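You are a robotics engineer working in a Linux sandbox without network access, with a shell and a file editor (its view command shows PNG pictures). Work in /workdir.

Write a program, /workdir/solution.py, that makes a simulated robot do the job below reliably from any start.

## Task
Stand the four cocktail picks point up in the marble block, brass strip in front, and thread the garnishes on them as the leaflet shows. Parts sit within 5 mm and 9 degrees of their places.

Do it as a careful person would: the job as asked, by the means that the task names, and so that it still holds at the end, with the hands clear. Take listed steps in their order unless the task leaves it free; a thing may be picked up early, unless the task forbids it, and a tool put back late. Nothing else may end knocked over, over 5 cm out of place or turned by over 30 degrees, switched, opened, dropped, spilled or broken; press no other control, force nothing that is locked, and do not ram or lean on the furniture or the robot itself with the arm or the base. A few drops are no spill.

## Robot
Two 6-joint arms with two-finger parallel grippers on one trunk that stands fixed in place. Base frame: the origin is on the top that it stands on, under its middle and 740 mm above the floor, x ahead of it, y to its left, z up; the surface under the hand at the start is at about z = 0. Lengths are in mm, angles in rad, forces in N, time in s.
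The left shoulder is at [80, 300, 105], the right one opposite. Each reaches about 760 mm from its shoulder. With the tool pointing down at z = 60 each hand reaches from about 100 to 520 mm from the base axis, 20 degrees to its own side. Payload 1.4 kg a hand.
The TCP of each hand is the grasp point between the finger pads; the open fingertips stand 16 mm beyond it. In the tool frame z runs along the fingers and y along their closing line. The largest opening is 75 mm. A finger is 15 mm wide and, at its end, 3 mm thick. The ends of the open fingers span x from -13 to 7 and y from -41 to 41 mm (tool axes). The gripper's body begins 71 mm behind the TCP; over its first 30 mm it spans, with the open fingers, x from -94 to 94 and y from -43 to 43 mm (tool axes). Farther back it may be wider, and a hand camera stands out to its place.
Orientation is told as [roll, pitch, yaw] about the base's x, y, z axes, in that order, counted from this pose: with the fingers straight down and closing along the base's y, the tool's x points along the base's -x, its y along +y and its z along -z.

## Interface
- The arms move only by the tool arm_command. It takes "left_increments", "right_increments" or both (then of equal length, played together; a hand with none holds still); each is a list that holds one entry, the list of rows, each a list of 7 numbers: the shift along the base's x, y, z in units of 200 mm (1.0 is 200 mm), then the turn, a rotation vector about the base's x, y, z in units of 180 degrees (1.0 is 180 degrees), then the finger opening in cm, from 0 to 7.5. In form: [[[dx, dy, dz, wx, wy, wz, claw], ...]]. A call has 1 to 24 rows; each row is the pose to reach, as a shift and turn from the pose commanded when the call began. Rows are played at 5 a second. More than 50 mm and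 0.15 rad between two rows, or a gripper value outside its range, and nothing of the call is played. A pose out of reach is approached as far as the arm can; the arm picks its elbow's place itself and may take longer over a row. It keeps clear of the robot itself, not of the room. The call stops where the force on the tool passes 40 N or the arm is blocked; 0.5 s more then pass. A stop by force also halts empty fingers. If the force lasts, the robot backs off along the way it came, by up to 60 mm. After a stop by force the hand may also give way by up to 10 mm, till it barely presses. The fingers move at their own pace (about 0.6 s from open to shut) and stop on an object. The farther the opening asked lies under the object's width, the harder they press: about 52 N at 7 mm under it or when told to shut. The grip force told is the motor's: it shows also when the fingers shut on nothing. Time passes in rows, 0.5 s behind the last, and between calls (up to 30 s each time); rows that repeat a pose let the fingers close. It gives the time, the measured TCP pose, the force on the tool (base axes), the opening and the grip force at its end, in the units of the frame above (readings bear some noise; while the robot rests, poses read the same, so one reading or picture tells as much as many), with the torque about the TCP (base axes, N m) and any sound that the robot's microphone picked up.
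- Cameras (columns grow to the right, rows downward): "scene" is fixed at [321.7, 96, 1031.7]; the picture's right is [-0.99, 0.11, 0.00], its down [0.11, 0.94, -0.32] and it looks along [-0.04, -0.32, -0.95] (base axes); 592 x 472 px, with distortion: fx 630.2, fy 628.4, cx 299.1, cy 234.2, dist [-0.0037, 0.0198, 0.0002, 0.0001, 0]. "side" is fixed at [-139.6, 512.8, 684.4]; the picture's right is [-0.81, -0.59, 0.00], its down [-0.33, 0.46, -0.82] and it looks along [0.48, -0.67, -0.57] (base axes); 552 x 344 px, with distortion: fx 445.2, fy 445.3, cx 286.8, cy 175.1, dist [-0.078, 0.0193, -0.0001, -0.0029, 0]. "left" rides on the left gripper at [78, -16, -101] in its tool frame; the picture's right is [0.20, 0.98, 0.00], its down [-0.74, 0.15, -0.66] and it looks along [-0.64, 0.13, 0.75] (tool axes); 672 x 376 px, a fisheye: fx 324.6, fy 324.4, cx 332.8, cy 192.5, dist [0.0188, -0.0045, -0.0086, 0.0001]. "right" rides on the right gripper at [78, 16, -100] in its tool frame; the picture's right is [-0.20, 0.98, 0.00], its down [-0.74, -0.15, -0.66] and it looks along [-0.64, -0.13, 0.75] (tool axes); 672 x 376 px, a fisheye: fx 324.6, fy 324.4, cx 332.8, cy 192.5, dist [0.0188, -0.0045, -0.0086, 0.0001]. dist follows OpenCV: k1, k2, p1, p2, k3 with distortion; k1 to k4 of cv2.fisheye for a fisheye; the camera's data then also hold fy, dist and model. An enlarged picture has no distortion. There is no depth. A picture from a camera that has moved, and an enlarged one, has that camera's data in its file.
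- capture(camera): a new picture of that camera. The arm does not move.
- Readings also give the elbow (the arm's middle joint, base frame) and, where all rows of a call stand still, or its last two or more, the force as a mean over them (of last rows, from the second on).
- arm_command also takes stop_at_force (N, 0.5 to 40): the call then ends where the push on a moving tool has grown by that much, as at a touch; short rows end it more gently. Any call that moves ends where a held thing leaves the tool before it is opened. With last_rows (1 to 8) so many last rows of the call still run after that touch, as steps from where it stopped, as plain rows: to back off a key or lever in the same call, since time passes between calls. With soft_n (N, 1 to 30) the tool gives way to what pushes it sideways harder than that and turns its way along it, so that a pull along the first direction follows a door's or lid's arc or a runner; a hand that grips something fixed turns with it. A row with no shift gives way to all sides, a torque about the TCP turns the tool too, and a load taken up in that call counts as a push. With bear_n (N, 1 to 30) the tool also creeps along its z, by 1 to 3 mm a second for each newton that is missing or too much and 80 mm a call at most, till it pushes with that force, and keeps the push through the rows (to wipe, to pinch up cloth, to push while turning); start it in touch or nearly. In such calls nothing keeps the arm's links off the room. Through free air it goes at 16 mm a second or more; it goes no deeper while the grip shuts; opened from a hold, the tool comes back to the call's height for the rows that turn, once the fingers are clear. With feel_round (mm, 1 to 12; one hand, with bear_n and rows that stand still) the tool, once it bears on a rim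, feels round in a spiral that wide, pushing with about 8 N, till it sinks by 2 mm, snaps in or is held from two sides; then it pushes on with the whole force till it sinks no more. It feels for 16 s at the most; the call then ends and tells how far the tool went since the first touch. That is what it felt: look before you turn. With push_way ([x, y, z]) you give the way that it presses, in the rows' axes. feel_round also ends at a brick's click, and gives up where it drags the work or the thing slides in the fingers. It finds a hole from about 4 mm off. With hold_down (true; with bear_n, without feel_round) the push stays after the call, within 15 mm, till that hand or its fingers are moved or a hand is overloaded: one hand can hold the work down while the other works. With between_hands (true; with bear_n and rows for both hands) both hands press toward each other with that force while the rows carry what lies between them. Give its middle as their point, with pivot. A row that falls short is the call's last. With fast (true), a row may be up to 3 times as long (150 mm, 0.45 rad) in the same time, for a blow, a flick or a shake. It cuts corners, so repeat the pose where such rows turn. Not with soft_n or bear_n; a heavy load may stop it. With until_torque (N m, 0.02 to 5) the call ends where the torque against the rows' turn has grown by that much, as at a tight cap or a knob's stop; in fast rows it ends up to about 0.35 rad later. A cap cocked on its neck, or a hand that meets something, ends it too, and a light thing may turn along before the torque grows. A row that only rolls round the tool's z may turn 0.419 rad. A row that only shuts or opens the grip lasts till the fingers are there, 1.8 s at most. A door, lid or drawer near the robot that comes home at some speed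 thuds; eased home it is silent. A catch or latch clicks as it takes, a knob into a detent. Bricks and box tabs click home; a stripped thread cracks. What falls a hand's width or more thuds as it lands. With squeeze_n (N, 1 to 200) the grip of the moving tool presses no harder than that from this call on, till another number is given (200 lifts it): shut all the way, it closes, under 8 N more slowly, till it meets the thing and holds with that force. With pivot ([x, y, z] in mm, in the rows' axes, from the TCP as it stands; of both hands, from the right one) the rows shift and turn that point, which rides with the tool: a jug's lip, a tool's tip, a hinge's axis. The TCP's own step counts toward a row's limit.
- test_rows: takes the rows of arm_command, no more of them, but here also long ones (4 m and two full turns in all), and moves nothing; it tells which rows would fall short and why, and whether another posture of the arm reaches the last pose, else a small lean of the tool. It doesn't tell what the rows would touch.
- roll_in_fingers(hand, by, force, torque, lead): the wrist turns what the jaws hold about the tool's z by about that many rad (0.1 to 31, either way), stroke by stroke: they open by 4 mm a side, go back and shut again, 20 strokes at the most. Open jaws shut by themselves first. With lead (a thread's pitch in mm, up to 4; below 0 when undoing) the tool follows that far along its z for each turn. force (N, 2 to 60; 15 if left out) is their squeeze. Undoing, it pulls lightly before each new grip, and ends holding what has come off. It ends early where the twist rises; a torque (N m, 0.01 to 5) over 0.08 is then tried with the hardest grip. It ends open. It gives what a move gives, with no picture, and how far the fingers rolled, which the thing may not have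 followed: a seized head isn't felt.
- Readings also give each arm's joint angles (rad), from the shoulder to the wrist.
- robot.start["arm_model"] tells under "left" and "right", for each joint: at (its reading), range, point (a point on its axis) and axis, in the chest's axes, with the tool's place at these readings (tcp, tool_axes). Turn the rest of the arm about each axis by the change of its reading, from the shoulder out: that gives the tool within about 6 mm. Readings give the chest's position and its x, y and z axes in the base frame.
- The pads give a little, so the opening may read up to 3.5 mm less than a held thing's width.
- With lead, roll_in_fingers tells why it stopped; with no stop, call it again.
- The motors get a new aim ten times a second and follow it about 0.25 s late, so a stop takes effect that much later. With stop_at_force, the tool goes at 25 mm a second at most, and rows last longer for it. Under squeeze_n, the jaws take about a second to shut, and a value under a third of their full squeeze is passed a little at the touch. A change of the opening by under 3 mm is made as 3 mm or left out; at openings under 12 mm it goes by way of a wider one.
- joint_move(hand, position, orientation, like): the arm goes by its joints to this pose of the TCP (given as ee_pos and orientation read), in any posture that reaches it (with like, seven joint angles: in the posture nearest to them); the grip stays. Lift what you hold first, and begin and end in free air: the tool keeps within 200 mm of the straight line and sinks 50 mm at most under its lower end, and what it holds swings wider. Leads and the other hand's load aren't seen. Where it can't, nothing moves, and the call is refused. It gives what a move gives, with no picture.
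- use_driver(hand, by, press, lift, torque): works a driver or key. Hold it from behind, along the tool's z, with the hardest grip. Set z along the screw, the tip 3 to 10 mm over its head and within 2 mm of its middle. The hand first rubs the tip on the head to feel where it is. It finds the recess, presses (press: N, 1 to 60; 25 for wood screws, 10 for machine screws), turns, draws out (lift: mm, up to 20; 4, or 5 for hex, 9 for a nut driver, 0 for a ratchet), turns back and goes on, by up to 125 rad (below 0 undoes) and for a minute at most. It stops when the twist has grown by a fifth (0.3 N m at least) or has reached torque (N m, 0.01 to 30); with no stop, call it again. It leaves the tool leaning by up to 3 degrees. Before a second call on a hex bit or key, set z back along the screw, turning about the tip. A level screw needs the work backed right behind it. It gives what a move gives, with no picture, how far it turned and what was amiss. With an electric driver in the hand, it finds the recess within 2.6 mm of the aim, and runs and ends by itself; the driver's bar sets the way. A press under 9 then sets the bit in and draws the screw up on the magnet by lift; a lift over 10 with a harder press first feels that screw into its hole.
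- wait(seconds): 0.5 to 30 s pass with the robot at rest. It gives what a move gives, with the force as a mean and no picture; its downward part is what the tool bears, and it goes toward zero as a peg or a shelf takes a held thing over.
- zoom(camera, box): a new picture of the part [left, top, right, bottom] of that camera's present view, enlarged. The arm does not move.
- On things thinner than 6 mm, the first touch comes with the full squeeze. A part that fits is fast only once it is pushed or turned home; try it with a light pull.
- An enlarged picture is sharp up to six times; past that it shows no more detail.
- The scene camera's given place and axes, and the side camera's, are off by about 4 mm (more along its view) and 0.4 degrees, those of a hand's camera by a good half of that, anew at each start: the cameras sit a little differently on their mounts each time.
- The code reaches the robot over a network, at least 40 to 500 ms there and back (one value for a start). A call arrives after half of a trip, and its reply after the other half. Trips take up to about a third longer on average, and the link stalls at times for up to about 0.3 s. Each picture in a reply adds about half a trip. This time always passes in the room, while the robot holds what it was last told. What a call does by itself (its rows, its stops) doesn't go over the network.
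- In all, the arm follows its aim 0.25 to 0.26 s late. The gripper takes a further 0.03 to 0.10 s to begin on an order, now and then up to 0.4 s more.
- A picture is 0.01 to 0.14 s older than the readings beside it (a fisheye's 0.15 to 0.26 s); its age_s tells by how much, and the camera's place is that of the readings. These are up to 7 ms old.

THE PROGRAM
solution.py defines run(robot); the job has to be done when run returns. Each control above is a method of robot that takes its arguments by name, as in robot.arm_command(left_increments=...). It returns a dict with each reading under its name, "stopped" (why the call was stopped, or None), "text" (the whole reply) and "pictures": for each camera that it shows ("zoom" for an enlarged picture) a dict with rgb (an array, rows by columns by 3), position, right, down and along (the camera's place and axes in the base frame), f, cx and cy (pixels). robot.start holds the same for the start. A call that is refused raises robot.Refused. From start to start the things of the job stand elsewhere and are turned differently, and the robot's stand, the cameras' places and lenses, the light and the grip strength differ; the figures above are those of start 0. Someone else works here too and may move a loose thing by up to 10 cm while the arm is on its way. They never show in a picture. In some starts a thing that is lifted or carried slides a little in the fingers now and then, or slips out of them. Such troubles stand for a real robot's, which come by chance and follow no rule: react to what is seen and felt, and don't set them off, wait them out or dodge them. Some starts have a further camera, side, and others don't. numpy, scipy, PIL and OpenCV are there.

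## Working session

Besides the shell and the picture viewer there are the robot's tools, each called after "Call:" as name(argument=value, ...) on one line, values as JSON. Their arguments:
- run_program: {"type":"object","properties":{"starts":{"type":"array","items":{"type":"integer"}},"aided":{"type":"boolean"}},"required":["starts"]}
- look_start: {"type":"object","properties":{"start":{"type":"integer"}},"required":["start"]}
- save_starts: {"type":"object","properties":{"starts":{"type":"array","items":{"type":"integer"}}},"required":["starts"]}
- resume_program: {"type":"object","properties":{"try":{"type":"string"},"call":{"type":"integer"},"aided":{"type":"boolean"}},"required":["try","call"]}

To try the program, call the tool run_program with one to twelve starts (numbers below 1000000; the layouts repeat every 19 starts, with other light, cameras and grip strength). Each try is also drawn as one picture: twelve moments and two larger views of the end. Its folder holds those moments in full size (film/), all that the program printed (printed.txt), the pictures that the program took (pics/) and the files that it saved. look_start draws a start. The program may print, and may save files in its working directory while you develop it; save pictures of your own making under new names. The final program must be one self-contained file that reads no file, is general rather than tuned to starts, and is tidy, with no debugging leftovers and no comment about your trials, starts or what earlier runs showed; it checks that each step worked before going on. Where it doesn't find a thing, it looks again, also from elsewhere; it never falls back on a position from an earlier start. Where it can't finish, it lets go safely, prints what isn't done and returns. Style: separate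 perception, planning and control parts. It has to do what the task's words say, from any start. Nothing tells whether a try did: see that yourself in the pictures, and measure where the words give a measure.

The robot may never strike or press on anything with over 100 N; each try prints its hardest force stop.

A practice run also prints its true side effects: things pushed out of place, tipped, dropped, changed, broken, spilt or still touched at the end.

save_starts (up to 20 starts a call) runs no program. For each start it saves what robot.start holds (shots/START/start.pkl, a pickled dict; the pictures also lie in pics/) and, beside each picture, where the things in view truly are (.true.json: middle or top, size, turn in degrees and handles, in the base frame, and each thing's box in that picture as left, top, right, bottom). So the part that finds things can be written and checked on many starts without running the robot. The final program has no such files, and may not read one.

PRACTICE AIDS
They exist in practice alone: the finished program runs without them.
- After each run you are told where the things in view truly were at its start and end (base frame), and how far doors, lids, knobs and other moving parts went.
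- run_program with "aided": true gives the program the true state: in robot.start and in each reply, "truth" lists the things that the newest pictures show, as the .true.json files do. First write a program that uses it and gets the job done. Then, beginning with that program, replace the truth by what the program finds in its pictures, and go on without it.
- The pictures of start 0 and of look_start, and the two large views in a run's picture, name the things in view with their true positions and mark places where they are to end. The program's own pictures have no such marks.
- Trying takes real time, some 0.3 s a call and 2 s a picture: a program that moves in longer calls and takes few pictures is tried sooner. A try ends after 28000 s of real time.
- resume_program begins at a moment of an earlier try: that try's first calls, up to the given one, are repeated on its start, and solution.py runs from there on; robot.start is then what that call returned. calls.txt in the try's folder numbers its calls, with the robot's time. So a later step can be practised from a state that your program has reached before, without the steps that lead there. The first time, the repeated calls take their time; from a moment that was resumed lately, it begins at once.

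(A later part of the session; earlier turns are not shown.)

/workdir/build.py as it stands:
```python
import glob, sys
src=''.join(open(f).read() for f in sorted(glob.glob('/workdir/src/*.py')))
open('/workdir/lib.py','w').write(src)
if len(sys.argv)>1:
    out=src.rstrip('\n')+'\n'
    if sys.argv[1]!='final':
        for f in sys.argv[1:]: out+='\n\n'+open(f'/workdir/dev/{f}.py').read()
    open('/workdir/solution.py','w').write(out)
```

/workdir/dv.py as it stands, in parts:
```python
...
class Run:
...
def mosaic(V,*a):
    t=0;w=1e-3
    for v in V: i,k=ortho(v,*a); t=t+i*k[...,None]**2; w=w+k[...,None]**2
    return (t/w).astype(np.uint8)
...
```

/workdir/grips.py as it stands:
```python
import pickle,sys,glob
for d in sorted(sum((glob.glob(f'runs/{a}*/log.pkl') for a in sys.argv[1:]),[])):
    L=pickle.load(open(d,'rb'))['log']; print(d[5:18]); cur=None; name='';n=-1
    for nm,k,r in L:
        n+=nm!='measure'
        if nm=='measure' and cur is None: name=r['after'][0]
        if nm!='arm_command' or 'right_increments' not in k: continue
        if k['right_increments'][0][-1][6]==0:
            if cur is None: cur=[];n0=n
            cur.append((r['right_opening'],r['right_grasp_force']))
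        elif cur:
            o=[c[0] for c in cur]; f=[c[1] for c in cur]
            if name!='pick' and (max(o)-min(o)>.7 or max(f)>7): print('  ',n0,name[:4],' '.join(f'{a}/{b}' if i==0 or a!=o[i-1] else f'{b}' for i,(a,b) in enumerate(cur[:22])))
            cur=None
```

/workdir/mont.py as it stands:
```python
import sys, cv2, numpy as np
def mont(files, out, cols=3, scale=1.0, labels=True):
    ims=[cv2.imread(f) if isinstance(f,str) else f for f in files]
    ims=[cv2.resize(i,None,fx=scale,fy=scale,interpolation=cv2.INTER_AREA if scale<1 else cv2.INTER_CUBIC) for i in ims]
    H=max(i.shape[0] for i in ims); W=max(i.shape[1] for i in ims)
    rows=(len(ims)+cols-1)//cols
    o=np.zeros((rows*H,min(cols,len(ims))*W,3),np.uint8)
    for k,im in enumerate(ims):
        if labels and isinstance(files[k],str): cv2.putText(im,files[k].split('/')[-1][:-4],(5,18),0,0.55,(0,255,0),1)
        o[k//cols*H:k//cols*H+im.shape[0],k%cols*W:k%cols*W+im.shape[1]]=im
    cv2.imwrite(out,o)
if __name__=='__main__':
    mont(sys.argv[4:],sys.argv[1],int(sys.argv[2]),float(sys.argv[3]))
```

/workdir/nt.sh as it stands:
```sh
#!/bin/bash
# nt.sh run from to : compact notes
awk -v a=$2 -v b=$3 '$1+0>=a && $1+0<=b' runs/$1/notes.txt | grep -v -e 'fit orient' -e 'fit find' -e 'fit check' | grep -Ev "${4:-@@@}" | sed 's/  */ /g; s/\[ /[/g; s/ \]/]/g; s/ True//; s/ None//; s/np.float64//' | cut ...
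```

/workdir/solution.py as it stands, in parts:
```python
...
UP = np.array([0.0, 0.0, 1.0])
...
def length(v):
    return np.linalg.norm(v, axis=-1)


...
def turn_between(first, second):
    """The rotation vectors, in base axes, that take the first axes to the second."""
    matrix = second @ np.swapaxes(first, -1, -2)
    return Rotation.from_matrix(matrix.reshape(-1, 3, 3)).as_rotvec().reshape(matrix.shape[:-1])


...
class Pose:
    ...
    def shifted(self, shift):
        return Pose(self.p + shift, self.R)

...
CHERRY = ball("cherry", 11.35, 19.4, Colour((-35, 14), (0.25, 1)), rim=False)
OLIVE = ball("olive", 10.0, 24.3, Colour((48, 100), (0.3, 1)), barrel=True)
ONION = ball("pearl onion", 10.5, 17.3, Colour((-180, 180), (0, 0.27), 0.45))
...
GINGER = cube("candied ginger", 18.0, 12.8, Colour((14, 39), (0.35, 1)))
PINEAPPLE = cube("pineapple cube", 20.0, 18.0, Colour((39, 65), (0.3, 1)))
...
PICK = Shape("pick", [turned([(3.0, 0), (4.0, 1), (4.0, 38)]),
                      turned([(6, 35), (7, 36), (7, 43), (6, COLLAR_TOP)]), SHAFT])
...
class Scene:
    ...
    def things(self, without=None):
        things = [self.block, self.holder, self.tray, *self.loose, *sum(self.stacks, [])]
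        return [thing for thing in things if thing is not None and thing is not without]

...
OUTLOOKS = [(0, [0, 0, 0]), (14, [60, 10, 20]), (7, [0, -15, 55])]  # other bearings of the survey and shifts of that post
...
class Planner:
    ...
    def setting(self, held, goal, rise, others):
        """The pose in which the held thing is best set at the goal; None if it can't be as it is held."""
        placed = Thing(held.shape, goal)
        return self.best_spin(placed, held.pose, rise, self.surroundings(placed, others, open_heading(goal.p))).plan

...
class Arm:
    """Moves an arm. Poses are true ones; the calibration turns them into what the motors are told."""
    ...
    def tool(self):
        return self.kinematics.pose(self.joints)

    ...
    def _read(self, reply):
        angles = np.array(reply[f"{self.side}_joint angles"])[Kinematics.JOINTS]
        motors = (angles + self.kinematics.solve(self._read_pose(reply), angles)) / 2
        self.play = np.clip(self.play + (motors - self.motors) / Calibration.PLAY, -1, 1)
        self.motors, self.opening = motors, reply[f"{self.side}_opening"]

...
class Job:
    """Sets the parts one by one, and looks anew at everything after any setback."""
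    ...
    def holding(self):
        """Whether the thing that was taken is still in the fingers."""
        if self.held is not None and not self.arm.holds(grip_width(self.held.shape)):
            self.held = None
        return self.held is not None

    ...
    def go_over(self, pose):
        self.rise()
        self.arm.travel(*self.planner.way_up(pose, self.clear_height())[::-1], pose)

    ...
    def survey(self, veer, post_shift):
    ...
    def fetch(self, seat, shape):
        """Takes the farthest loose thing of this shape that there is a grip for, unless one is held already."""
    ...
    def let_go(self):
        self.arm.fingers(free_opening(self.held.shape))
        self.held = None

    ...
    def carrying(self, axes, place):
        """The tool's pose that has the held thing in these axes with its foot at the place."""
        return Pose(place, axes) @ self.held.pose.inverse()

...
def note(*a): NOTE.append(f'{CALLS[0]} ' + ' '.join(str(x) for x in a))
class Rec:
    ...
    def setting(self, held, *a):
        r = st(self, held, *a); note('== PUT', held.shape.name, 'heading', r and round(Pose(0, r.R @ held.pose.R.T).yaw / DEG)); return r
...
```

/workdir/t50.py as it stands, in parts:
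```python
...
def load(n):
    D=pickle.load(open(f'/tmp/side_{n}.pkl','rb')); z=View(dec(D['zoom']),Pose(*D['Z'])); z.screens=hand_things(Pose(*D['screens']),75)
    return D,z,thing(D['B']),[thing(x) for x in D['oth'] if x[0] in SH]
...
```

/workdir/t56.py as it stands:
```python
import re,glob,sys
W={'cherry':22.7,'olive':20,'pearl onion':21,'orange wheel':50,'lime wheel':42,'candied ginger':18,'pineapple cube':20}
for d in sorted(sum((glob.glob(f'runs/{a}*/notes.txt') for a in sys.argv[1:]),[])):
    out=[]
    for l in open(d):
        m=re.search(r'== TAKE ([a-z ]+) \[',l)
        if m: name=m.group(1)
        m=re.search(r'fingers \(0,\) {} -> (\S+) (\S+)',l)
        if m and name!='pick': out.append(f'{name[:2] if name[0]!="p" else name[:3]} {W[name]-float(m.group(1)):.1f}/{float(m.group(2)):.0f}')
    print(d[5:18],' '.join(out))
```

```bash
cd /workdir; ./nt.sh 027_start1121 294 308 | cut -c1-200; grep STOPPED runs/027_start1121/notes.txt; grep -e '== TAKE' -e '== SURVEY' runs/027_start1121/notes.txt | sed -n '10,14p'; python3 t56.py 027; python3 grips.py 027
```

```text
294 fingers ((60.1),) {} -> 59.7 0.1
295 fit remeasu orange wheel 0.88 [470. -54.8 70.4] d [-0.3 -0.6 -0.7] lean [0.7 0.1]
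295 == TAKE lime wheel [216.8 -125.9 5.6] tilt 26 heading 37
296 glide 1 [468.2 -55.7 148.9] err [-1.5 -0.9 -0.3] F [-4.1, -3.6, -2.5] op 59.7
298 travel 1 [215.6 -126.8 52.2] err [-2.3 1.1 -0.4] F [-0.3, -0.8, 1.9] op 55.7
299 fit remeasu lime wheel 0.87 [217.8 -125.9 5.4] d [0.8 -0.6 -0.2] lean [0.1 -0.]
300 glide 1 [216.6 -126.8 12.] err [-2.3 1.5 -0.5] F [0.0, 0.0, 1.0] op 55.7
301 fit remeasu lime wheel 0.85 [217.3 -125.2 5.5] d [0. 0.9 0.1] lean [0.2 -0.1]
302 settle 1 [216.1 -126.1 7.1] err [0.3 0.1 0.] F [0.0, 0.6, 1.1] op 55.7
304 fingers (0,) {} -> 40.2 2.4
305 glide 1 [217.3 -125.2 33.5] err [-1.3 -0.5 -1.1] F [0.2, 0.0, -2.4] op 40.2
305 == PUT lime wheel heading 51
306 STOPPED stopped in row 11 (right hand): the held thing left the tool; the commanded pose is now the measured one
306 TEXT heard: thud / stopped in row 11 (right hand): the held thing left the tool; the commanded pose is now the measured one
306 glide 1 False [216.6 -126.3 147.7] err [-0.9 -0.8 -1.8] F [0.3, -0.1, -1.7] op 30.2
306 SETBACK the arm was stopped on its way up
307 travel 1 [390.1 -299.9 148.5] err [-1.1 -0.1 -0.5] F [-1.5, -0.8, 0.2] op 12.2
306 STOPPED stopped in row 11 (right hand): the held thing left the tool; the commanded pose is now the measured one
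266 == TAKE orange wheel [328.1 -19.9   4.4] tilt 29 heading 37
295 == TAKE lime wheel [ 216.8 -125.9    5.6] tilt 26 heading 37
343 == SURVEY [3, 2, 2, 2] ['ora', 'lim', 'che', 'che', 'che', 'oli', 'pea']
346 == TAKE lime wheel [ 214.7 -128.3    5.3] tilt 26 heading 22
371 == TAKE pearl onion [ 279.6 -123.7    4.9] tilt 29 heading 37
027_start1114 ch 3.1/6 ca 0.2/5 ol 1.9/6 pin 0.4/6 or 1.2/1 li 2.0/2 pea 1.4/2 or 2.3/3 ch 2.0/5 ch 1.6/1 ol 2.2/3 ch 0.1/0
027_start1115 ch 1.6/4 ca 0.2/6 ol 0.9/0 pin 0.5/6 or 2.1/3 li 1.7/2 pea 0.5/6 or 2.1/4 ch 1.3/4 ch 0.9/3 ol 1.5/4 ch 1.3/4
027_start1116 ch 2.2/2 ca 0.3/5 ol 1.8/3 pin 0.4/5 or 1.4/1 li 2.3/4 pea 1.8/2 or 2.3/4 ch 2.4/4 ch 1.8/2 ol 1.6/5 ch 0.8/1
027_start1117 ch 2.0/3 ca 0.2/6 ol 1.5/4 pin 0.9/6 or 2.5/2 li 2.0/3 pea 1.6/6 or 2.5/1 ch 2.0/1 ch 1.6/3 ol 2.2/4 ch 1.8/5
027_start1118 ch 1.0/1 ca 0.5/5 ol 1.0/2 pin 0.6/5 or 2.1/2 li 1.7/2 pea 1.2/5 or 2.1/2 ch 1.8/5 ch 2.2/4 ol 2.1/1 ch 1.8/5
027_start1119 ch 1.9/3 ca 0.4/5 ol 1.1/1 pin -0.2/1 or 2.2/2 li 1.8/2 pea 0.8/4 or 2.4/3 ch 2.2/5 ch 1.6/2 ol 2.4/3 ch 1.4/4
027_start1120 ch 0.9/3 ca 0.3/5 ol 1.6/4 pin 0.6/5 or 1.4/1 li 1.9/2 pea 0.6/5 or 2.1/3 ch 2.0/3 ch 0.9/2 ol 2.0/1 ch 1.3/3
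027_start1121 ch 3.2/5 ca 0.4/5 ol 1.8/3 pin 0.6/5 or 1.4/1 li 1.8/2 li 1.8/3 pea 2.0/4 or 2.6/1 ch 1.7/3 ch 2.4/2 ol 2.2/2 ch 1.7/6
027_start1122 ch 1.6/4 ca 0.0/5 ol 2.3/5 pin 0.5/4 or 2.0/2 li 0.8/1 pea 0.9/5 or 1.6/2 ch 1.3/5 ch 1.6/4 ol 2.0/4 ch 2.2/6
027_start1123 ch 4.9/6 ca 0.2/6 ol 1.4/5 pin 0.8/6 or 2.2/2 li 1.8/2 pea 1.6/1 or 2.2/3 ch 1.9/4 ch 1.9/1 ol 2.4/3 ch 1.6/4
027_start1114
027_start1115
027_start1116
027_start1117
027_start1118
027_start1119
   272 pine 20.2/1.4 19.2/5.6 5.1 4.6 5.6 5.0 5.1 5.0 5.4 4.9
027_start1120
027_start1121
   304 lime 40.2/2.4 2.5 30.2/0.1
027_start1122
027_start1123
```

```bash
cd /workdir && cat t55.py; python3 t55.py 027 | cut -c1-400
```

```text
# slides: change of held pose between as-gripped and checks
import re,sys,glob
import numpy as np
for d in sorted(sum((glob.glob(f'runs/{a}*/notes.txt') for a in sys.argv[1:]),[])):
    out=[]
    for part in open(d).read().split('== TAKE')[1:]:
        tilt=float(re.search(r'tilt (-?\d+)',part)[1]); S=[l for l in part.split('\n') if 'SEAT' in l]
        if S:
            h=[float(x) for x in re.search(r'held \[([^\]]*)',S[0])[1].split()]; out.append(f'{part[1:3]}{h[0]:.0f},{h[2]:.0f},{float(S[0].split()[-1])+tilt:.0f}')
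    print(d[14:18],*out)
1114 pi8,28,-1 pi9,27,-1 pi8,27,-1 pi-2,8,0 ch0,12,-2 ca1,12,-0 ol-1,10,1 pi0,12,-0 or1,15,0 li2,14,-1 pe0,12,0 or1,14,-0 ch1,12,-1 ch-0,12,0 ol-0,10,0 ch1,12,0
1115 pi9,29,-1 pi8,27,-1 pi9,28,-1 pi-1,8,-1 ch-1,13,-1 ca1,16,0 ol-1,10,-0 pi-1,13,0 or1,15,-1 li3,14,-1 pe-1,13,-0 or2,15,-1 ch-1,12,-2 ch-0,11,-1 ol-2,10,0 ch-2,13,-2
1116 pi7,28,-2 pi7,27,-1 pi9,27,-1 pi-3,8,-0 ch-1,12,-2 ca0,13,-2 ol-2,10,-0 pi-1,12,-0 or2,14,-1 li3,14,-1 pe-0,12,-1 or2,16,-1 ch0,12,-2 ch-1,12,-1 ol-1,10,0 ch0,12,-1
1117 pi8,28,-1 pi9,26,-1 pi11,26,-0 pi-2,8,-1 ch0,12,-2 ca1,14,-0 ol-2,10,-1 pi-0,12,-2 or1,14,-1 li2,15,1 pe0,12,-1 or0,14,-1 ch-0,12,-1 ch-0,13,-1 ol-0,10,1 ch0,12,-1
1118 pi8,28,-0 pi8,27,-0 pi10,27,-1 pi-1,8,1 ch-2,13,-2 ca1,13,-2 ol-2,10,0 pi-1,12,-1 or1,14,-1 li1,15,-0 pe-1,12,-0 or1,14,-1 ch-1,13,-2 ch1,11,-1 ol-1,9,-0 ch0,12,-1
1119 pi9,28,-1 pi7,26,0 pi8,27,-1 pi-1,8,0 ch-0,12,0 ca0,13,-1 ol-2,10,0 pi-0,13,1 or-0,15,-0 li0,14,-0 pe-0,12,0 or2,14,-1 ch0,12,-1 ch-0,12,-0 ol-2,9,0 ch-1,12,0
1120 pi9,29,-1 pi7,29,-2 pi10,28,-1 pi7,29,-0 ch-2,13,-2 ca1,13,-2 ol-2,10,-0 pi-2,13,1 or1,15,-0 li2,14,-0 pe-0,14,0 or0,16,-1 ch-1,13,-2 ch-0,13,-1 ol-3,11,-0 ch-1,13,0
1121 pi8,28,-1 pi13,33,-1 pi8,28,-0 pi-2,9,-1 ch0,12,-2 ca0,13,-2 ol-1,11,-0 pi-2,12,-0 or1,15,-1 li2,15,-1 pe0,11,-0 or1,14,-1 ch-1,12,-1 ch-1,12,-1 ol-1,10,-0 ch-1,12,-1
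1122 pi9,29,-1 pi9,26,0 pi8,27,-0 pi-2,8,-1 ch-1,12,-2 ca-0,13,0 ol-1,8,1 pi-0,12,0 or1,14,-1 li2,14,-1 pe-0,12,0 or1,14,-1 ch0,12,0 ch-1,10,-0 ol-2,9,0 ch-2,12,0
1123 pi7,29,0 pi9,28,-2 pi8,27,-1 pi-2,8,-1 ch-1,12,-1 ca2,11,-2 ol-0,10,-0 pi-1,12,-0 or1,14,-1 li2,13,-1 pe0,12,-1 or2,14,-0 ch-0,12,-1 ch1,10,-1 ol-1,9,0 ch-0,11,-1
```

```bash
cd /workdir && python3 t55.py 025 026 | awk '{print $1,$2,$3,$4,$5}' | tr '\n' ';'; echo; a=$(grep '== TAKE' runs/027_start1121/notes.txt | sed -n 2p | cut -d' ' -f1); ./nt.sh 027_start1121 $((a+6)) $((a+18)) 'fit '; python3 - <<'E'
import pickle
L=[l for l in pickle.load(open('/workdir/runs/027_start1121/log.pkl','rb'))['log'] if l[0]!='measure']
print(len(L[306][1]['right_increments'][0]), L[0][2]['arm_model']['right']['range'])
E
cat dv.py fits.py | cut -c1-220
```

```text
1003 pi9,28,-0 pi10,28,-0 pi10,26,1 pi-0,7,-0;1006 pi8,30,-1 pi6,30,-2 pi7,30,-1 pi7,29,-0;1014 pi9,30,-3 pi8,29,-2 pi6,29,-2 ;1016 pi-2,8,-4 pi9,28,-2 pi8,28,-2 pi-0,8,-2;1101 pi7,32,-2 pi6,30,-1 pi8,30,-1 pi6,30,0;1102 pi8,30,-1 pi9,29,-2 pi8,28,-1 pi-2,9,-1;1103 pi7,29,-1 pi8,28,-2 pi10,29,-2 pi-1,8,-2;1104 pi11,27,1 pi10,28,-0 pi9,26,-0 pi-2,9,0;1105 pi8,29,-1 pi8,28,-2 pi8,28,-2 pi-2,8,-1;1106 pi8,30,-1 pi9,28,-1 pi9,26,-1 pi-1,6,0;1014 pi9,28,-1 pi7,27,-1 pi8,28,-2 pi6,28,-1;1105 pi8,28,-1 pi9,28,-1 pi10,27,-2 pi-2,8,-1;1106 pi9,28,-1 pi10,27,-1 pi9,26,-1 pi-2,9,-1;1107 pi8,28,-0 pi8,27,-0 pi9,27,-2 pi-2,8,0;1108 pi9,28,-0 pi9,27,-0 pi9,27,-1 pi-2,9,-0;1109 pi9,28,-2 pi7,28,-2 pi7,28,-1 pi6,29,-1;1110 pi8,28,-1 pi9,27,-1 pi10,27,-1 pi9,28,-1;1111 pi-2,8,-3 pi8,27,-1 pi9,28,-2 pi-2,9,-0;1112 pi10,32,1 pi9,27,-2 pi8,27,-0 pi-3,9,-1;1113 pi10,28,-0 pi9,27,-1 pi8,27,-0 pi-1,8,1;
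85 settle 1 [272.7 -359.2 77.6] err [0.1 0.3 0.1] F [1.0, 0.3, 1.2] op 22.4
87 fingers (0,) {} -> 2.2 31.2
88 glide 1 [273.4 -359.2 33.6] err [-1.7 -0.2 -2.2] F [-0.6, 0.2, -1.8] op 2.2
88 == PUT pick heading -1
89 glide 1 [271.7 -358.9 145.1] err [-1. 0.5 -2.7] F [-1.3, 0.2, -3.5] op 2.2
90 travel 1 [469.1 -116.2 62.6] err [-1.8 -1. -3.9] F [4.4, 2.3, 2.1] op 2.2
92 SEAT offset [-1.1 0.2 2.7] miss [-1.4 -0.6 17.3] held [13.1 0.9 33.] -25.6
93 glide 1 [468. -115.9 47.3] err [-1.9 1.7 0.6] F [1.9, 1.8, 2.1] op 2.2
94 settle 1 [468. -115.9 35.3] err [0.9 1.1 11.7] F [1.1, 0.4, 0.4] op 2.2
96 SEAT offset [-0.4 0.3 1.4] miss [1.1 1. 11.9] held [12.9 0.8 34.2] -25.4
96 settle 0 [468.7 -115.9 34.1] err [1.1 1. 11.9] F [1.1, 0.4, 0.4] op 2.2
11 [[-2.58309, 3.01942], [-1.53589, 2.05949], [0.0, 0.0], [0.03491, 3.05433], [-1.53589, 1.53589], [0.03491, 3.10669], [-2.05949, 2.05949]]
from lib import *
import pickle,time,sys,json
from mont import mont
np.set_printoptions(precision=2,suppress=True,linewidth=200)
def dec(p): return dict(p,rgb=cv2.imdecode(p['rgb'],1)[:,:,::-1].copy())
def rp(r): return Pose(r['right_ee_pos'],Rotation.from_euler('xyz',r['right_orientation']).as_matrix()@FINGERS_DOWN)
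def truth(s): return json.load(open(f'/workdir/shots/{s%19}/pics/000_scene.true.json'))['things']
def draw(view,things,others=(),k=1,flip=True,col=(0,255,0),im=None):
    if im is None: im=cv2.resize(view.rgb[:,:,::-1],None,fx=k,fy=k,interpolation=cv2.INTER_CUBIC)
    for t in things:
        P,_=shown_edges(t.shape,t.pose,view,others)
        for u in view.project(t.pose.outward(P)): cv2.circle(im,tuple(np.round(((u+.5)*k-.5)*16).astype(int)),16,col,-1,cv2.LINE_AA,4)
    return im[::-1,::-1].copy() if flip else im
SH={s.name:s for s in (*GARNISHES,PICK,BLOCK,HOLDER,TRAY)}
def thing(t): return Thing(SH[t[0]],Pose(t[1],t[2]),t[3])
class Run:
    def __init__(s,name):
        s.name=name; D=pickle.load(open(f'/workdir/runs/{name}/log.pkl','rb')); s.D=D; s.log=D['log']; s.start=s.log[0][2]; s._v={}
        s.fits=[(k,r) for n,k,r in s.log if n=='measure']
        s.K=Kinematics(s.start,'right'); s.C=Calibration(s.K,rp(s.start).inverse()@camera_pose(s.start['pictures']['right'])); s.C.errors=D['errors']; s.C.landmarks=D['landmarks']
    def view(s,n):
        if n not in s._v:
            if len(s._v)>30: s._v.pop(next(iter(s._v)))
            d=s.D['views'][n]; v=View(dec(d['picture']),Pose(*d['pose']) if 'pose' in d else None); v.n=n; v.truth=d['truth']
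            if 'tool' in d: v.tool=Pose(*d['tool']); v.opening=d['opening']; v.screens=hand_things(v.tool,v.opening); v.motors=d['motors']; v.play=d['play']
            s._v[n]=v
        return s._v[n]
    def survey(s,lo=0,hi=45): return [s.view(n) for n,d in s.D['views'].items() if 'pose' in d and d['picture'].get('model')=='fisheye' and lo<=n<hi and d.get('side')!='left']
def ortho(v,o,ex,ey,nx,ny):
    g=np.asarray(o,float)+np.arange(nx)[None,:,None]*np.asarray(ex,float)+np.arange(ny)[:,None,None]*np.asarray(ey,float)
    return sample(v.rgb[:,:,::-1].copy(),v.project(g)), Survey.sharpness(v,g)
def mosaic(V,*a):
    t=0;w=1e-3
    for v in V: i,k=ortho(v,*a); t=t+i*k[...,None]**2; w=w+k[...,None]**2
    return (t/w).astype(np.uint8)
def old(run):
    L=pickle.load(open(f'/workdir/runs/{run}/log.pkl','rb')); st=L[0][2]; K=Kinematics(st,'right'); mount=rp(st).inverse()@camera_pose(st['pictures']['right'])
    S=[]; play=np.zeros(6); qp=None
    for l in L:
        r=l[2]
        if 'right_ee_pos' in r:
            q0=np.array(r['right_joint angles'])[K.JOINTS]; q=K.solve(rp(r),q0)
            if qp is not None: play=np.clip(play+(q-qp)/Calibration.PLAY,-1,1)
            qp=q
        if 'right' in r['pictures']:
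            p=dec(r['pictures']['right']); v=View(p); v.motors=K.solve(camera_pose(p)@mount.inverse(),q); v.play=play; v.opening=75; S.append(v)
    return S
def relocate(V,C):
    for v in V: v.tool=C.kinematics.pose(C.joints(v.motors,v.play)); v.pose=v.tool@C.mount; v.screens=hand_things(v.tool,v.opening)
def moves(r):
    K=r.K; aim=rp(r.start); rd=lambda rep:(np.array(rep['right_joint angles'])[K.JOINTS]+K.solve(rp(rep),np.array(rep['right_joint angles'])[K.JOINTS]))/2
    q=rd(r.start); qa=q; out=[]; n=-1
    for nm,k,rep in r.log:
        n+=nm!='measure'
        if nm!='arm_command': continue
        rows=np.array(k['right_increments'][0]); P=Pose(aim.p+rows[:,:3]*200,turn(rows[:,3:6]*np.pi)@aim.R); q1=rd(rep)
        A=K.solve(P,q1); out.append(dict(n=n,a0=qa,q0=q,A=A,a1=A[-1],q1=q1,F=rep['right_force'])); aim=Pose(P.p[-1],P.R[-1]); q,qa=q1,A[-1]
        if rep['stopped'] or 'out of reach' in rep['text']: aim=rp(rep); qa=q; out.pop()
    return out
from dv import *
# usage: fits.py cols scale run:view,view ...
ims=[]
for a in sys.argv[3:]:
  name,ns=a.split(':'); r=Run(name)
  for n in map(int,ns.split(',')):
    n=min(r.D['views'],key=lambda k:abs(k-n)); v=r.view(n); im=None; best={}
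    for k,o in r.fits:
        if k['views']==[n] and o['support']>best.get(o['after'][0],[-1])[0]+.05: best[o['after'][0]]=(o['support'],k,o)
    for su,k,o in best.values(): im=draw(v,[thing(k['before'] if k['by']=='orient' else o['after'])],[thing(x) for x in k['others'] if x[0] in SH],flip=False,im=im)
    if im is None: im=draw(v,[],flip=False)
    if 'tool' in r.D['views'][n]: im=im[::-1,::-1].copy()
    cv2.putText(im,f'{name[4:]} {n} '+' '.join(f'{b[0]:.2f}' for b in best.values()),(5,25),0,0.8,(0,255,0),2); ims.append(im)
mont(ims,'v/a.png',int(sys.argv[1]),float(sys.argv[2]))
```

```bash
cd /workdir && [ -d src_027 ] || cp -r src src_027; cat > dev/drop.py <<'E'
DROP = dict(left=None)
_pr = Arm._play_rows
def _play_rows(self, aims, **options):
    if self.side == 'right' and DROP['left'] is not None and self.claw == 0:
        P = self.kinematics.pose(np.array([self.aim, *aims])).p; way = np.cumsum(length(np.diff(P, axis=0)))
        if way[-1] > DROP['left']:
            k = int(np.searchsorted(way, DROP['left'])); DROP['left'] = None
            if k > 20: _pr(self, aims[:k - 10]); aims = aims[k - 10:]; k = 10
            start, poses = self.kinematics.pose(self.aim), self.kinematics.pose(np.array(aims[:k + 2]))
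            claw = np.where(np.arange(len(poses.p)) >= k, max(self.opening + 8, 16) / 10, 0)
            rows = np.c_[(poses.p - start.p) / 200, turn_between(start.R, poses.R) / np.pi, claw]
            self._read(self.robot.arm_command(right_increments=[rows.tolist()])); self.aim = np.array(aims[:k + 2][-1])
            self.claw = claw[-1] * 10; note('== DROPPED at', self.tool.p)
            return False
        DROP['left'] -= way[-1]
    return _pr(self, aims, **options)
Arm._play_rows = _play_rows
E
cat > dev/probe.py <<'E'
def run(robot):
    job = Job(robot); job.post_lookout = lambda post: None
    rng = np.random.default_rng(int(robot.start['pictures']['scene']['rgb'].sum()))
    job.survey(*OUTLOOKS[0])
    for shape in (PICK, OLIVE, CHERRY, ONION, CHERRY, GINGER, PINEAPPLE, OLIVE, PICK):
        seat = int(rng.integers(4))
        try:
            job.fetch(seat, shape)
            goal = job.scene.goal(seat).shifted(0 * UP if shape is PICK else 44 * UP)
            pose = job.planner.setting(job.held, goal, 55 if shape is PICK else 104, job.scene.things())
            DROP['left'] = rng.uniform(0, 115 + length((goal.p - job.arm.tool.p)[:2]) + 70 * (shape is PICK))
            job.go_over(job.carrying(pose.R, goal.p + (55 if shape is PICK else 104) * UP))
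            DROP['left'] = None; job.let_go()
        except Setback: job.holding()
    job.survey(*OUTLOOKS[0])
E
python3 build.py drop probe log && python3 -c "import solution"
```

```text
(no output)
```

Call:
run_program(starts=[1114,1115,1117,1120,1121], aided=true)

```text
start 1114: the program ran to its end; ended at 227 s after 125 calls; force stops 0; side effects: gp pineapple30 is still touched; picture: runs/028_start1114/film.png
truly, at the start (base frame, mm): marble pick block middle [462.0, -127.0, 17.0], turned -84.0 degrees; steel cocktail pick middle [216.0, -337.0, 64.0], turned -92.0 degrees; red cherry middle [253.0, -193.0, 14.0], turned -84.0 degrees; orange wheel middle [314.0, -235.0, 8.0], turned -84.0 degrees; red cherry middle [242.0, -83.0, 14.0], turned -84.0 degrees; steel cocktail pick middle [261.0, -339.0, 64.0], turned -92.0 degrees; candied ginger middle [250.0, -250.0, 11.0], turned -84.0 degrees; lime wheel middle [189.0, -144.0, 8.0], turned -84.0 degrees; red cherry middle [201.0, -255.0, 14.0], turned -84.0 degrees; steel cocktail pick middle [306.0, -341.0, 64.0], turned -92.0 degrees; green olive middle [178.0, -32.0, 16.0], turned -84.0 degrees; pearl onion middle [252.0, -138.0, 13.0], turned -84.0 degrees; green olive middle [312.0, -162.0, 16.0], turned -84.0 degrees; steel cocktail pick middle [351.0, -342.0, 64.0], turned -92.0 degrees; pineapple cube middle [228.0, -27.0, 13.0], turned -84.0 degrees; orange wheel middle [293.0, -30.0, 8.0], turned -84.0 degrees
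truly, at the end (base frame, mm): marble pick block middle [462.0, -127.0, 17.0], turned -84.0 degrees; steel cocktail pick middle [216.0, -337.0, 64.0], turned -92.0 degrees; red cherry middle [253.0, -193.0, 14.0], turned -84.0 degrees; orange wheel middle [315.0, -235.0, 8.0], turned -84.0 degrees; red cherry middle [300.0, -71.0, 15.0], turned -110.0 degrees; steel cocktail pick middle [261.0, -339.0, 64.0], turned -92.0 degrees; candied ginger middle [280.0, -213.0, 11.0], turned -63.0 degrees; lime wheel middle [189.0, -144.0, 8.0], turned -84.0 degrees; red cherry middle [201.0, -255.0, 14.0], turned -84.0 degrees; steel cocktail pick middle [306.0, -340.0, 64.0], turned -92.0 degrees; green olive middle [233.0, -5.0, 16.0], turned -98.0 degrees; pearl onion middle [370.0, -81.0, 9.0], turned 179.0 degrees; green olive middle [312.0, -162.0, 16.0], turned -84.0 degrees; steel cocktail pick middle [418.0, -81.0, 43.0], turned -170.0 degrees; pineapple cube middle [227.0, -34.0, 43.0], turned -88.0 degrees; orange wheel middle [293.0, -30.0, 8.0], turned -84.0 degrees
) * UP))
                             ^^^^^^
AttributeError: 'NoneType' object has no attribute 'R'

calls 125 real 252 cpu 46 []

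start 1115: the program ran to its end; ended at 304 s after 181 calls; force stops 0; side effects: none; picture: runs/028_start1115/film.png
truly, at the start (base frame, mm): marble pick block middle [384.0, -96.0, 17.0], turned -92.0 degrees; steel cocktail pick middle [272.0, -316.0, 64.0], turned -102.0 degrees; red cherry middle [201.0, -127.0, 14.0], turned -95.0 degrees; orange wheel middle [253.0, -179.0, 8.0], turned -95.0 degrees; red cherry middle [210.0, -17.0, 14.0], turned -95.0 degrees; steel cocktail pick middle [316.0, -325.0, 64.0], turned -102.0 degrees; candied ginger middle [188.0, -183.0, 11.0], turned -95.0 degrees; lime wheel middle [148.0, -67.0, 8.0], turned -95.0 degrees; red cherry middle [138.0, -178.0, 14.0], turned -95.0 degrees; steel cocktail pick middle [360.0, -335.0, 64.0], turned -102.0 degrees; green olive middle [158.0, 45.0, 16.0], turned -95.0 degrees; pearl onion middle [211.0, -72.0, 13.0], turned -95.0 degrees; green olive middle [265.0, -107.0, 16.0], turned -95.0 degrees; steel cocktail pick middle [404.0, -344.0, 64.0], turned -102.0 degrees; pineapple cube middle [207.0, 40.0, 13.0], turned -95.0 degrees; orange wheel middle [271.0, 26.0, 8.0], turned -95.0 degrees
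truly, at the end (base frame, mm): marble pick block middle [384.0, -96.0, 17.0], turned -92.0 degrees; steel cocktail pick middle [272.0, -316.0, 64.0], turned -102.0 degrees; red cherry middle [201.0, -127.0, 14.0], turned -95.0 degrees; orange wheel middle [253.0, -179.0, 8.0], turned -95.0 degrees; red cherry middle [208.0, -19.0, 14.0], turned -95.0 degrees; steel cocktail pick middle [316.0, -325.0, 64.0], turned -102.0 degrees; candied ginger middle [192.0, -185.0, 11.0], turned -98.0 degrees; lime wheel middle [148.0, -67.0, 8.0], turned -95.0 degrees; red cherry middle [138.0, -178.0, 14.0], turned -95.0 degrees; steel cocktail pick middle [423.0, -348.0, 31.0], turned -102.0 degrees; green olive middle [337.0, -21.0, 12.0], turned -148.0 degrees; pearl onion middle [209.0, -74.0, 13.0], turned -95.0 degrees; green olive middle [262.0, -108.0, 16.0], turned -94.0 degrees; steel cocktail pick middle [386.0, -153.0, 43.0], turned -147.0 degrees; pineapple cube middle [205.0, 36.0, 13.0], turned -96.0 degrees; orange wheel middle [271.0, 26.0, 8.0], turned -95.0 degrees
calls 181 real 358 cpu 69 []

start 1117: the program ran to its end; ended at 358 s after 177 calls; force stops 0; side effects: none; picture: runs/028_start1117/film.png
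truly, at the start (base frame, mm): marble pick block middle [468.0, -241.0, 17.0], turned -90.0 degrees; steel cocktail pick middle [339.0, -509.0, 64.0], turned -76.0 degrees; red cherry middle [269.0, -296.0, 14.0], turned -93.0 degrees; orange wheel middle [323.0, -347.0, 8.0], turned -93.0 degrees; red cherry middle [275.0, -186.0, 14.0], turned -93.0 degrees; steel cocktail pick middle [383.0, -498.0, 64.0], turned -76.0 degrees; candied ginger middle [258.0, -353.0, 11.0], turned -93.0 degrees; lime wheel middle [214.0, -238.0, 8.0], turned -93.0 degrees; red cherry middle [208.0, -350.0, 14.0], turned -93.0 degrees; steel cocktail pick middle [426.0, -487.0, 64.0], turned -76.0 degrees; green olive middle [221.0, -126.0, 16.0], turned -93.0 degrees; pearl onion middle [277.0, -242.0, 13.0], turned -93.0 degrees; green olive middle [333.0, -275.0, 16.0], turned -93.0 degrees; steel cocktail pick middle [470.0, -475.0, 64.0], turned -76.0 degrees; pineapple cube middle [271.0, -129.0, 13.0], turned -93.0 degrees; orange wheel middle [335.0, -142.0, 8.0], turned -93.0 degrees
truly, at the end (base frame, mm): marble pick block middle [468.0, -241.0, 17.0], turned -90.0 degrees; steel cocktail pick middle [339.0, -508.0, 64.0], turned -75.0 degrees; red cherry middle [269.0, -296.0, 14.0], turned -93.0 degrees; orange wheel middle [323.0, -347.0, 8.0], turned -93.0 degrees; red cherry middle [479.0, -214.0, 45.0], turned -126.0 degrees; steel cocktail pick middle [383.0, -497.0, 64.0], turned -75.0 degrees; candied ginger middle [329.0, -294.0, 11.0], turned -63.0 degrees; lime wheel middle [214.0, -238.0, 8.0], turned -93.0 degrees; red cherry middle [208.0, -350.0, 14.0], turned -93.0 degrees; steel cocktail pick middle [438.0, -557.0, 9.0], turned -127.0 degrees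; green olive middle [218.0, -127.0, 16.0], turned -92.0 degrees; pearl onion middle [276.0, -242.0, 13.0], turned -93.0 degrees; green olive middle [454.0, -226.0, 46.0], turned -107.0 degrees; steel cocktail pick middle [474.0, -469.0, 85.0], turned -76.0 degrees; pineapple cube middle [269.0, -131.0, 13.0], turned -94.0 degrees; orange wheel middle [335.0, -142.0, 8.0], turned -93.0 degrees
calls 177 real 367 cpu 72 []

start 1120: the program ran to its end; ended at 299 s after 172 calls; force stops 0; side effects: none; picture: runs/028_start1120/film.png
truly, at the start (base frame, mm): marble pick block middle [450.0, -135.0, 17.0], turned -98.0 degrees; steel cocktail pick middle [167.0, -330.0, 64.0], turned -91.0 degrees; red cherry middle [250.0, -180.0, 14.0], turned -94.0 degrees; orange wheel middle [303.0, -231.0, 8.0], turned -94.0 degrees; red cherry middle [257.0, -70.0, 14.0], turned -94.0 degrees; steel cocktail pick middle [212.0, -330.0, 64.0], turned -91.0 degrees; candied ginger middle [238.0, -236.0, 11.0], turned -94.0 degrees; lime wheel middle [195.0, -121.0, 8.0], turned -94.0 degrees; red cherry middle [188.0, -233.0, 14.0], turned -94.0 degrees; steel cocktail pick middle [257.0, -331.0, 64.0], turned -91.0 degrees; green olive middle [203.0, -9.0, 16.0], turned -94.0 degrees; pearl onion middle [258.0, -125.0, 13.0], turned -94.0 degrees; green olive middle [313.0, -159.0, 16.0], turned -94.0 degrees; steel cocktail pick middle [302.0, -331.0, 64.0], turned -91.0 degrees; pineapple cube middle [252.0, -13.0, 13.0], turned -94.0 degrees; orange wheel middle [317.0, -26.0, 8.0], turned -94.0 degrees
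truly, at the end (base frame, mm): marble pick block middle [450.0, -135.0, 17.0], turned -98.0 degrees; steel cocktail pick middle [167.0, -330.0, 64.0], turned -90.0 degrees; red cherry middle [250.0, -180.0, 14.0], turned -94.0 degrees; orange wheel middle [303.0, -231.0, 8.0], turned -94.0 degrees; red cherry middle [197.0, -56.0, 14.0], turned -91.0 degrees; steel cocktail pick middle [212.0, -330.0, 64.0], turned -90.0 degrees; candied ginger middle [238.0, -236.0, 11.0], turned -94.0 degrees; lime wheel middle [195.0, -121.0, 8.0], turned -94.0 degrees; red cherry middle [188.0, -233.0, 14.0], turned -94.0 degrees; steel cocktail pick middle [379.0, -219.0, 9.0], turned -30.0 degrees; green olive middle [282.0, -11.0, 16.0], turned -117.0 degrees; pearl onion middle [468.0, -43.0, 43.0], turned -140.0 degrees; green olive middle [312.0, -157.0, 16.0], turned -94.0 degrees; steel cocktail pick middle [516.0, -214.0, 9.0], turned -174.0 degrees; pineapple cube middle [361.0, -72.0, 14.0], turned -141.0 degrees; orange wheel middle [317.0, -26.0, 8.0], turned -94.0 degrees
calls 172 real 359 cpu 71 []

start 1121: the program ran to its end; ended at 323 s after 176 calls; force stops 0; side effects: none; picture: runs/028_start1121/film.png
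truly, at the start (base frame, mm): marble pick block middle [470.0, -148.0, 17.0], turned -91.0 degrees; steel cocktail pick middle [200.0, -327.0, 64.0], turned -113.0 degrees; red cherry middle [286.0, -181.0, 14.0], turned -88.0 degrees; orange wheel middle [344.0, -227.0, 8.0], turned -88.0 degrees; red cherry middle [282.0, -71.0, 14.0], turned -88.0 degrees; steel cocktail pick middle [241.0, -345.0, 64.0], turned -113.0 degrees; candied ginger middle [279.0, -238.0, 11.0], turned -88.0 degrees; lime wheel middle [226.0, -128.0, 8.0], turned -88.0 degrees; red cherry middle [229.0, -240.0, 14.0], turned -88.0 degrees; steel cocktail pick middle [283.0, -363.0, 64.0], turned -113.0 degrees; green olive middle [222.0, -16.0, 16.0], turned -88.0 degrees; pearl onion middle [289.0, -126.0, 13.0], turned -88.0 degrees; green olive middle [347.0, -154.0, 16.0], turned -88.0 degrees; steel cocktail pick middle [324.0, -380.0, 64.0], turned -113.0 degrees; pineapple cube middle [272.0, -14.0, 13.0], turned -88.0 degrees; orange wheel middle [337.0, -21.0, 8.0], turned -88.0 degrees
truly, at the end (base frame, mm): marble pick block middle [470.0, -148.0, 17.0], turned -91.0 degrees; steel cocktail pick middle [200.0, -327.0, 64.0], turned -113.0 degrees; red cherry middle [286.0, -181.0, 14.0], turned -88.0 degrees; orange wheel middle [344.0, -227.0, 8.0], turned -88.0 degrees; red cherry middle [286.0, -66.0, 14.0], turned -88.0 degrees; steel cocktail pick middle [241.0, -345.0, 64.0], turned -113.0 degrees; candied ginger middle [278.0, -238.0, 11.0], turned -88.0 degrees; lime wheel middle [226.0, -128.0, 8.0], turned -88.0 degrees; red cherry middle [229.0, -240.0, 14.0], turned -88.0 degrees; steel cocktail pick middle [433.0, -254.0, 36.0], turned -111.0 degrees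; green olive middle [456.0, -99.0, 46.0], turned -159.0 degrees; pearl onion middle [339.0, -99.0, 13.0], turned -43.0 degrees; green olive middle [475.0, -178.0, 46.0], turned -111.0 degrees; steel cocktail pick middle [377.0, -404.0, 18.0], turned -135.0 degrees; pineapple cube middle [421.0, -77.0, 9.0], turned -98.0 degrees; orange wheel middle [337.0, -21.0, 8.0], turned -88.0 degrees
calls 176 real 357 cpu 69 []
```

```bash
cd /workdir && cat > t63.py <<'E'
from dv import *
ims=[]
for s in (1115,1117,1120,1121):
    r=Run(f'028_start{s}'); V=r.survey(100,999); T={}
    for v in V:
        for t in v.truth or []: T[t['name'],tuple(t['centre'])]=t
    print(s,[(t['name'].split()[-1],[int(x) for x in t['centre']],t['tilt']) for t in T.values() if t['tilt']>3])
    ims.append(mosaic(V,[560,20 if s!=1117 else -80,10],[0,-.65,0],[-.65,0,0],780,640))
mont(ims,'v/a.png',2,1)
E
python3 t63.py
```

```text
1115 [('pick', [423, -348, 31], 90), ('pick', [386, -153, 43], 85)]
1117 [('cherry', [479, -214, 45], 50), ('pick', [438, -557, 9], 85)]
1120 [('pick', [379, -219, 9], 85), ('pick', [516, -214, 9], 85), ('cube', [361, -72, 14], 23)]
1121 [('pick', [433, -254, 36], 55), ('onion', [339, -99, 13], 102), ('pick', [377, -404, 18], 107), ('cube', [421, -77, 9], 180)]
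```

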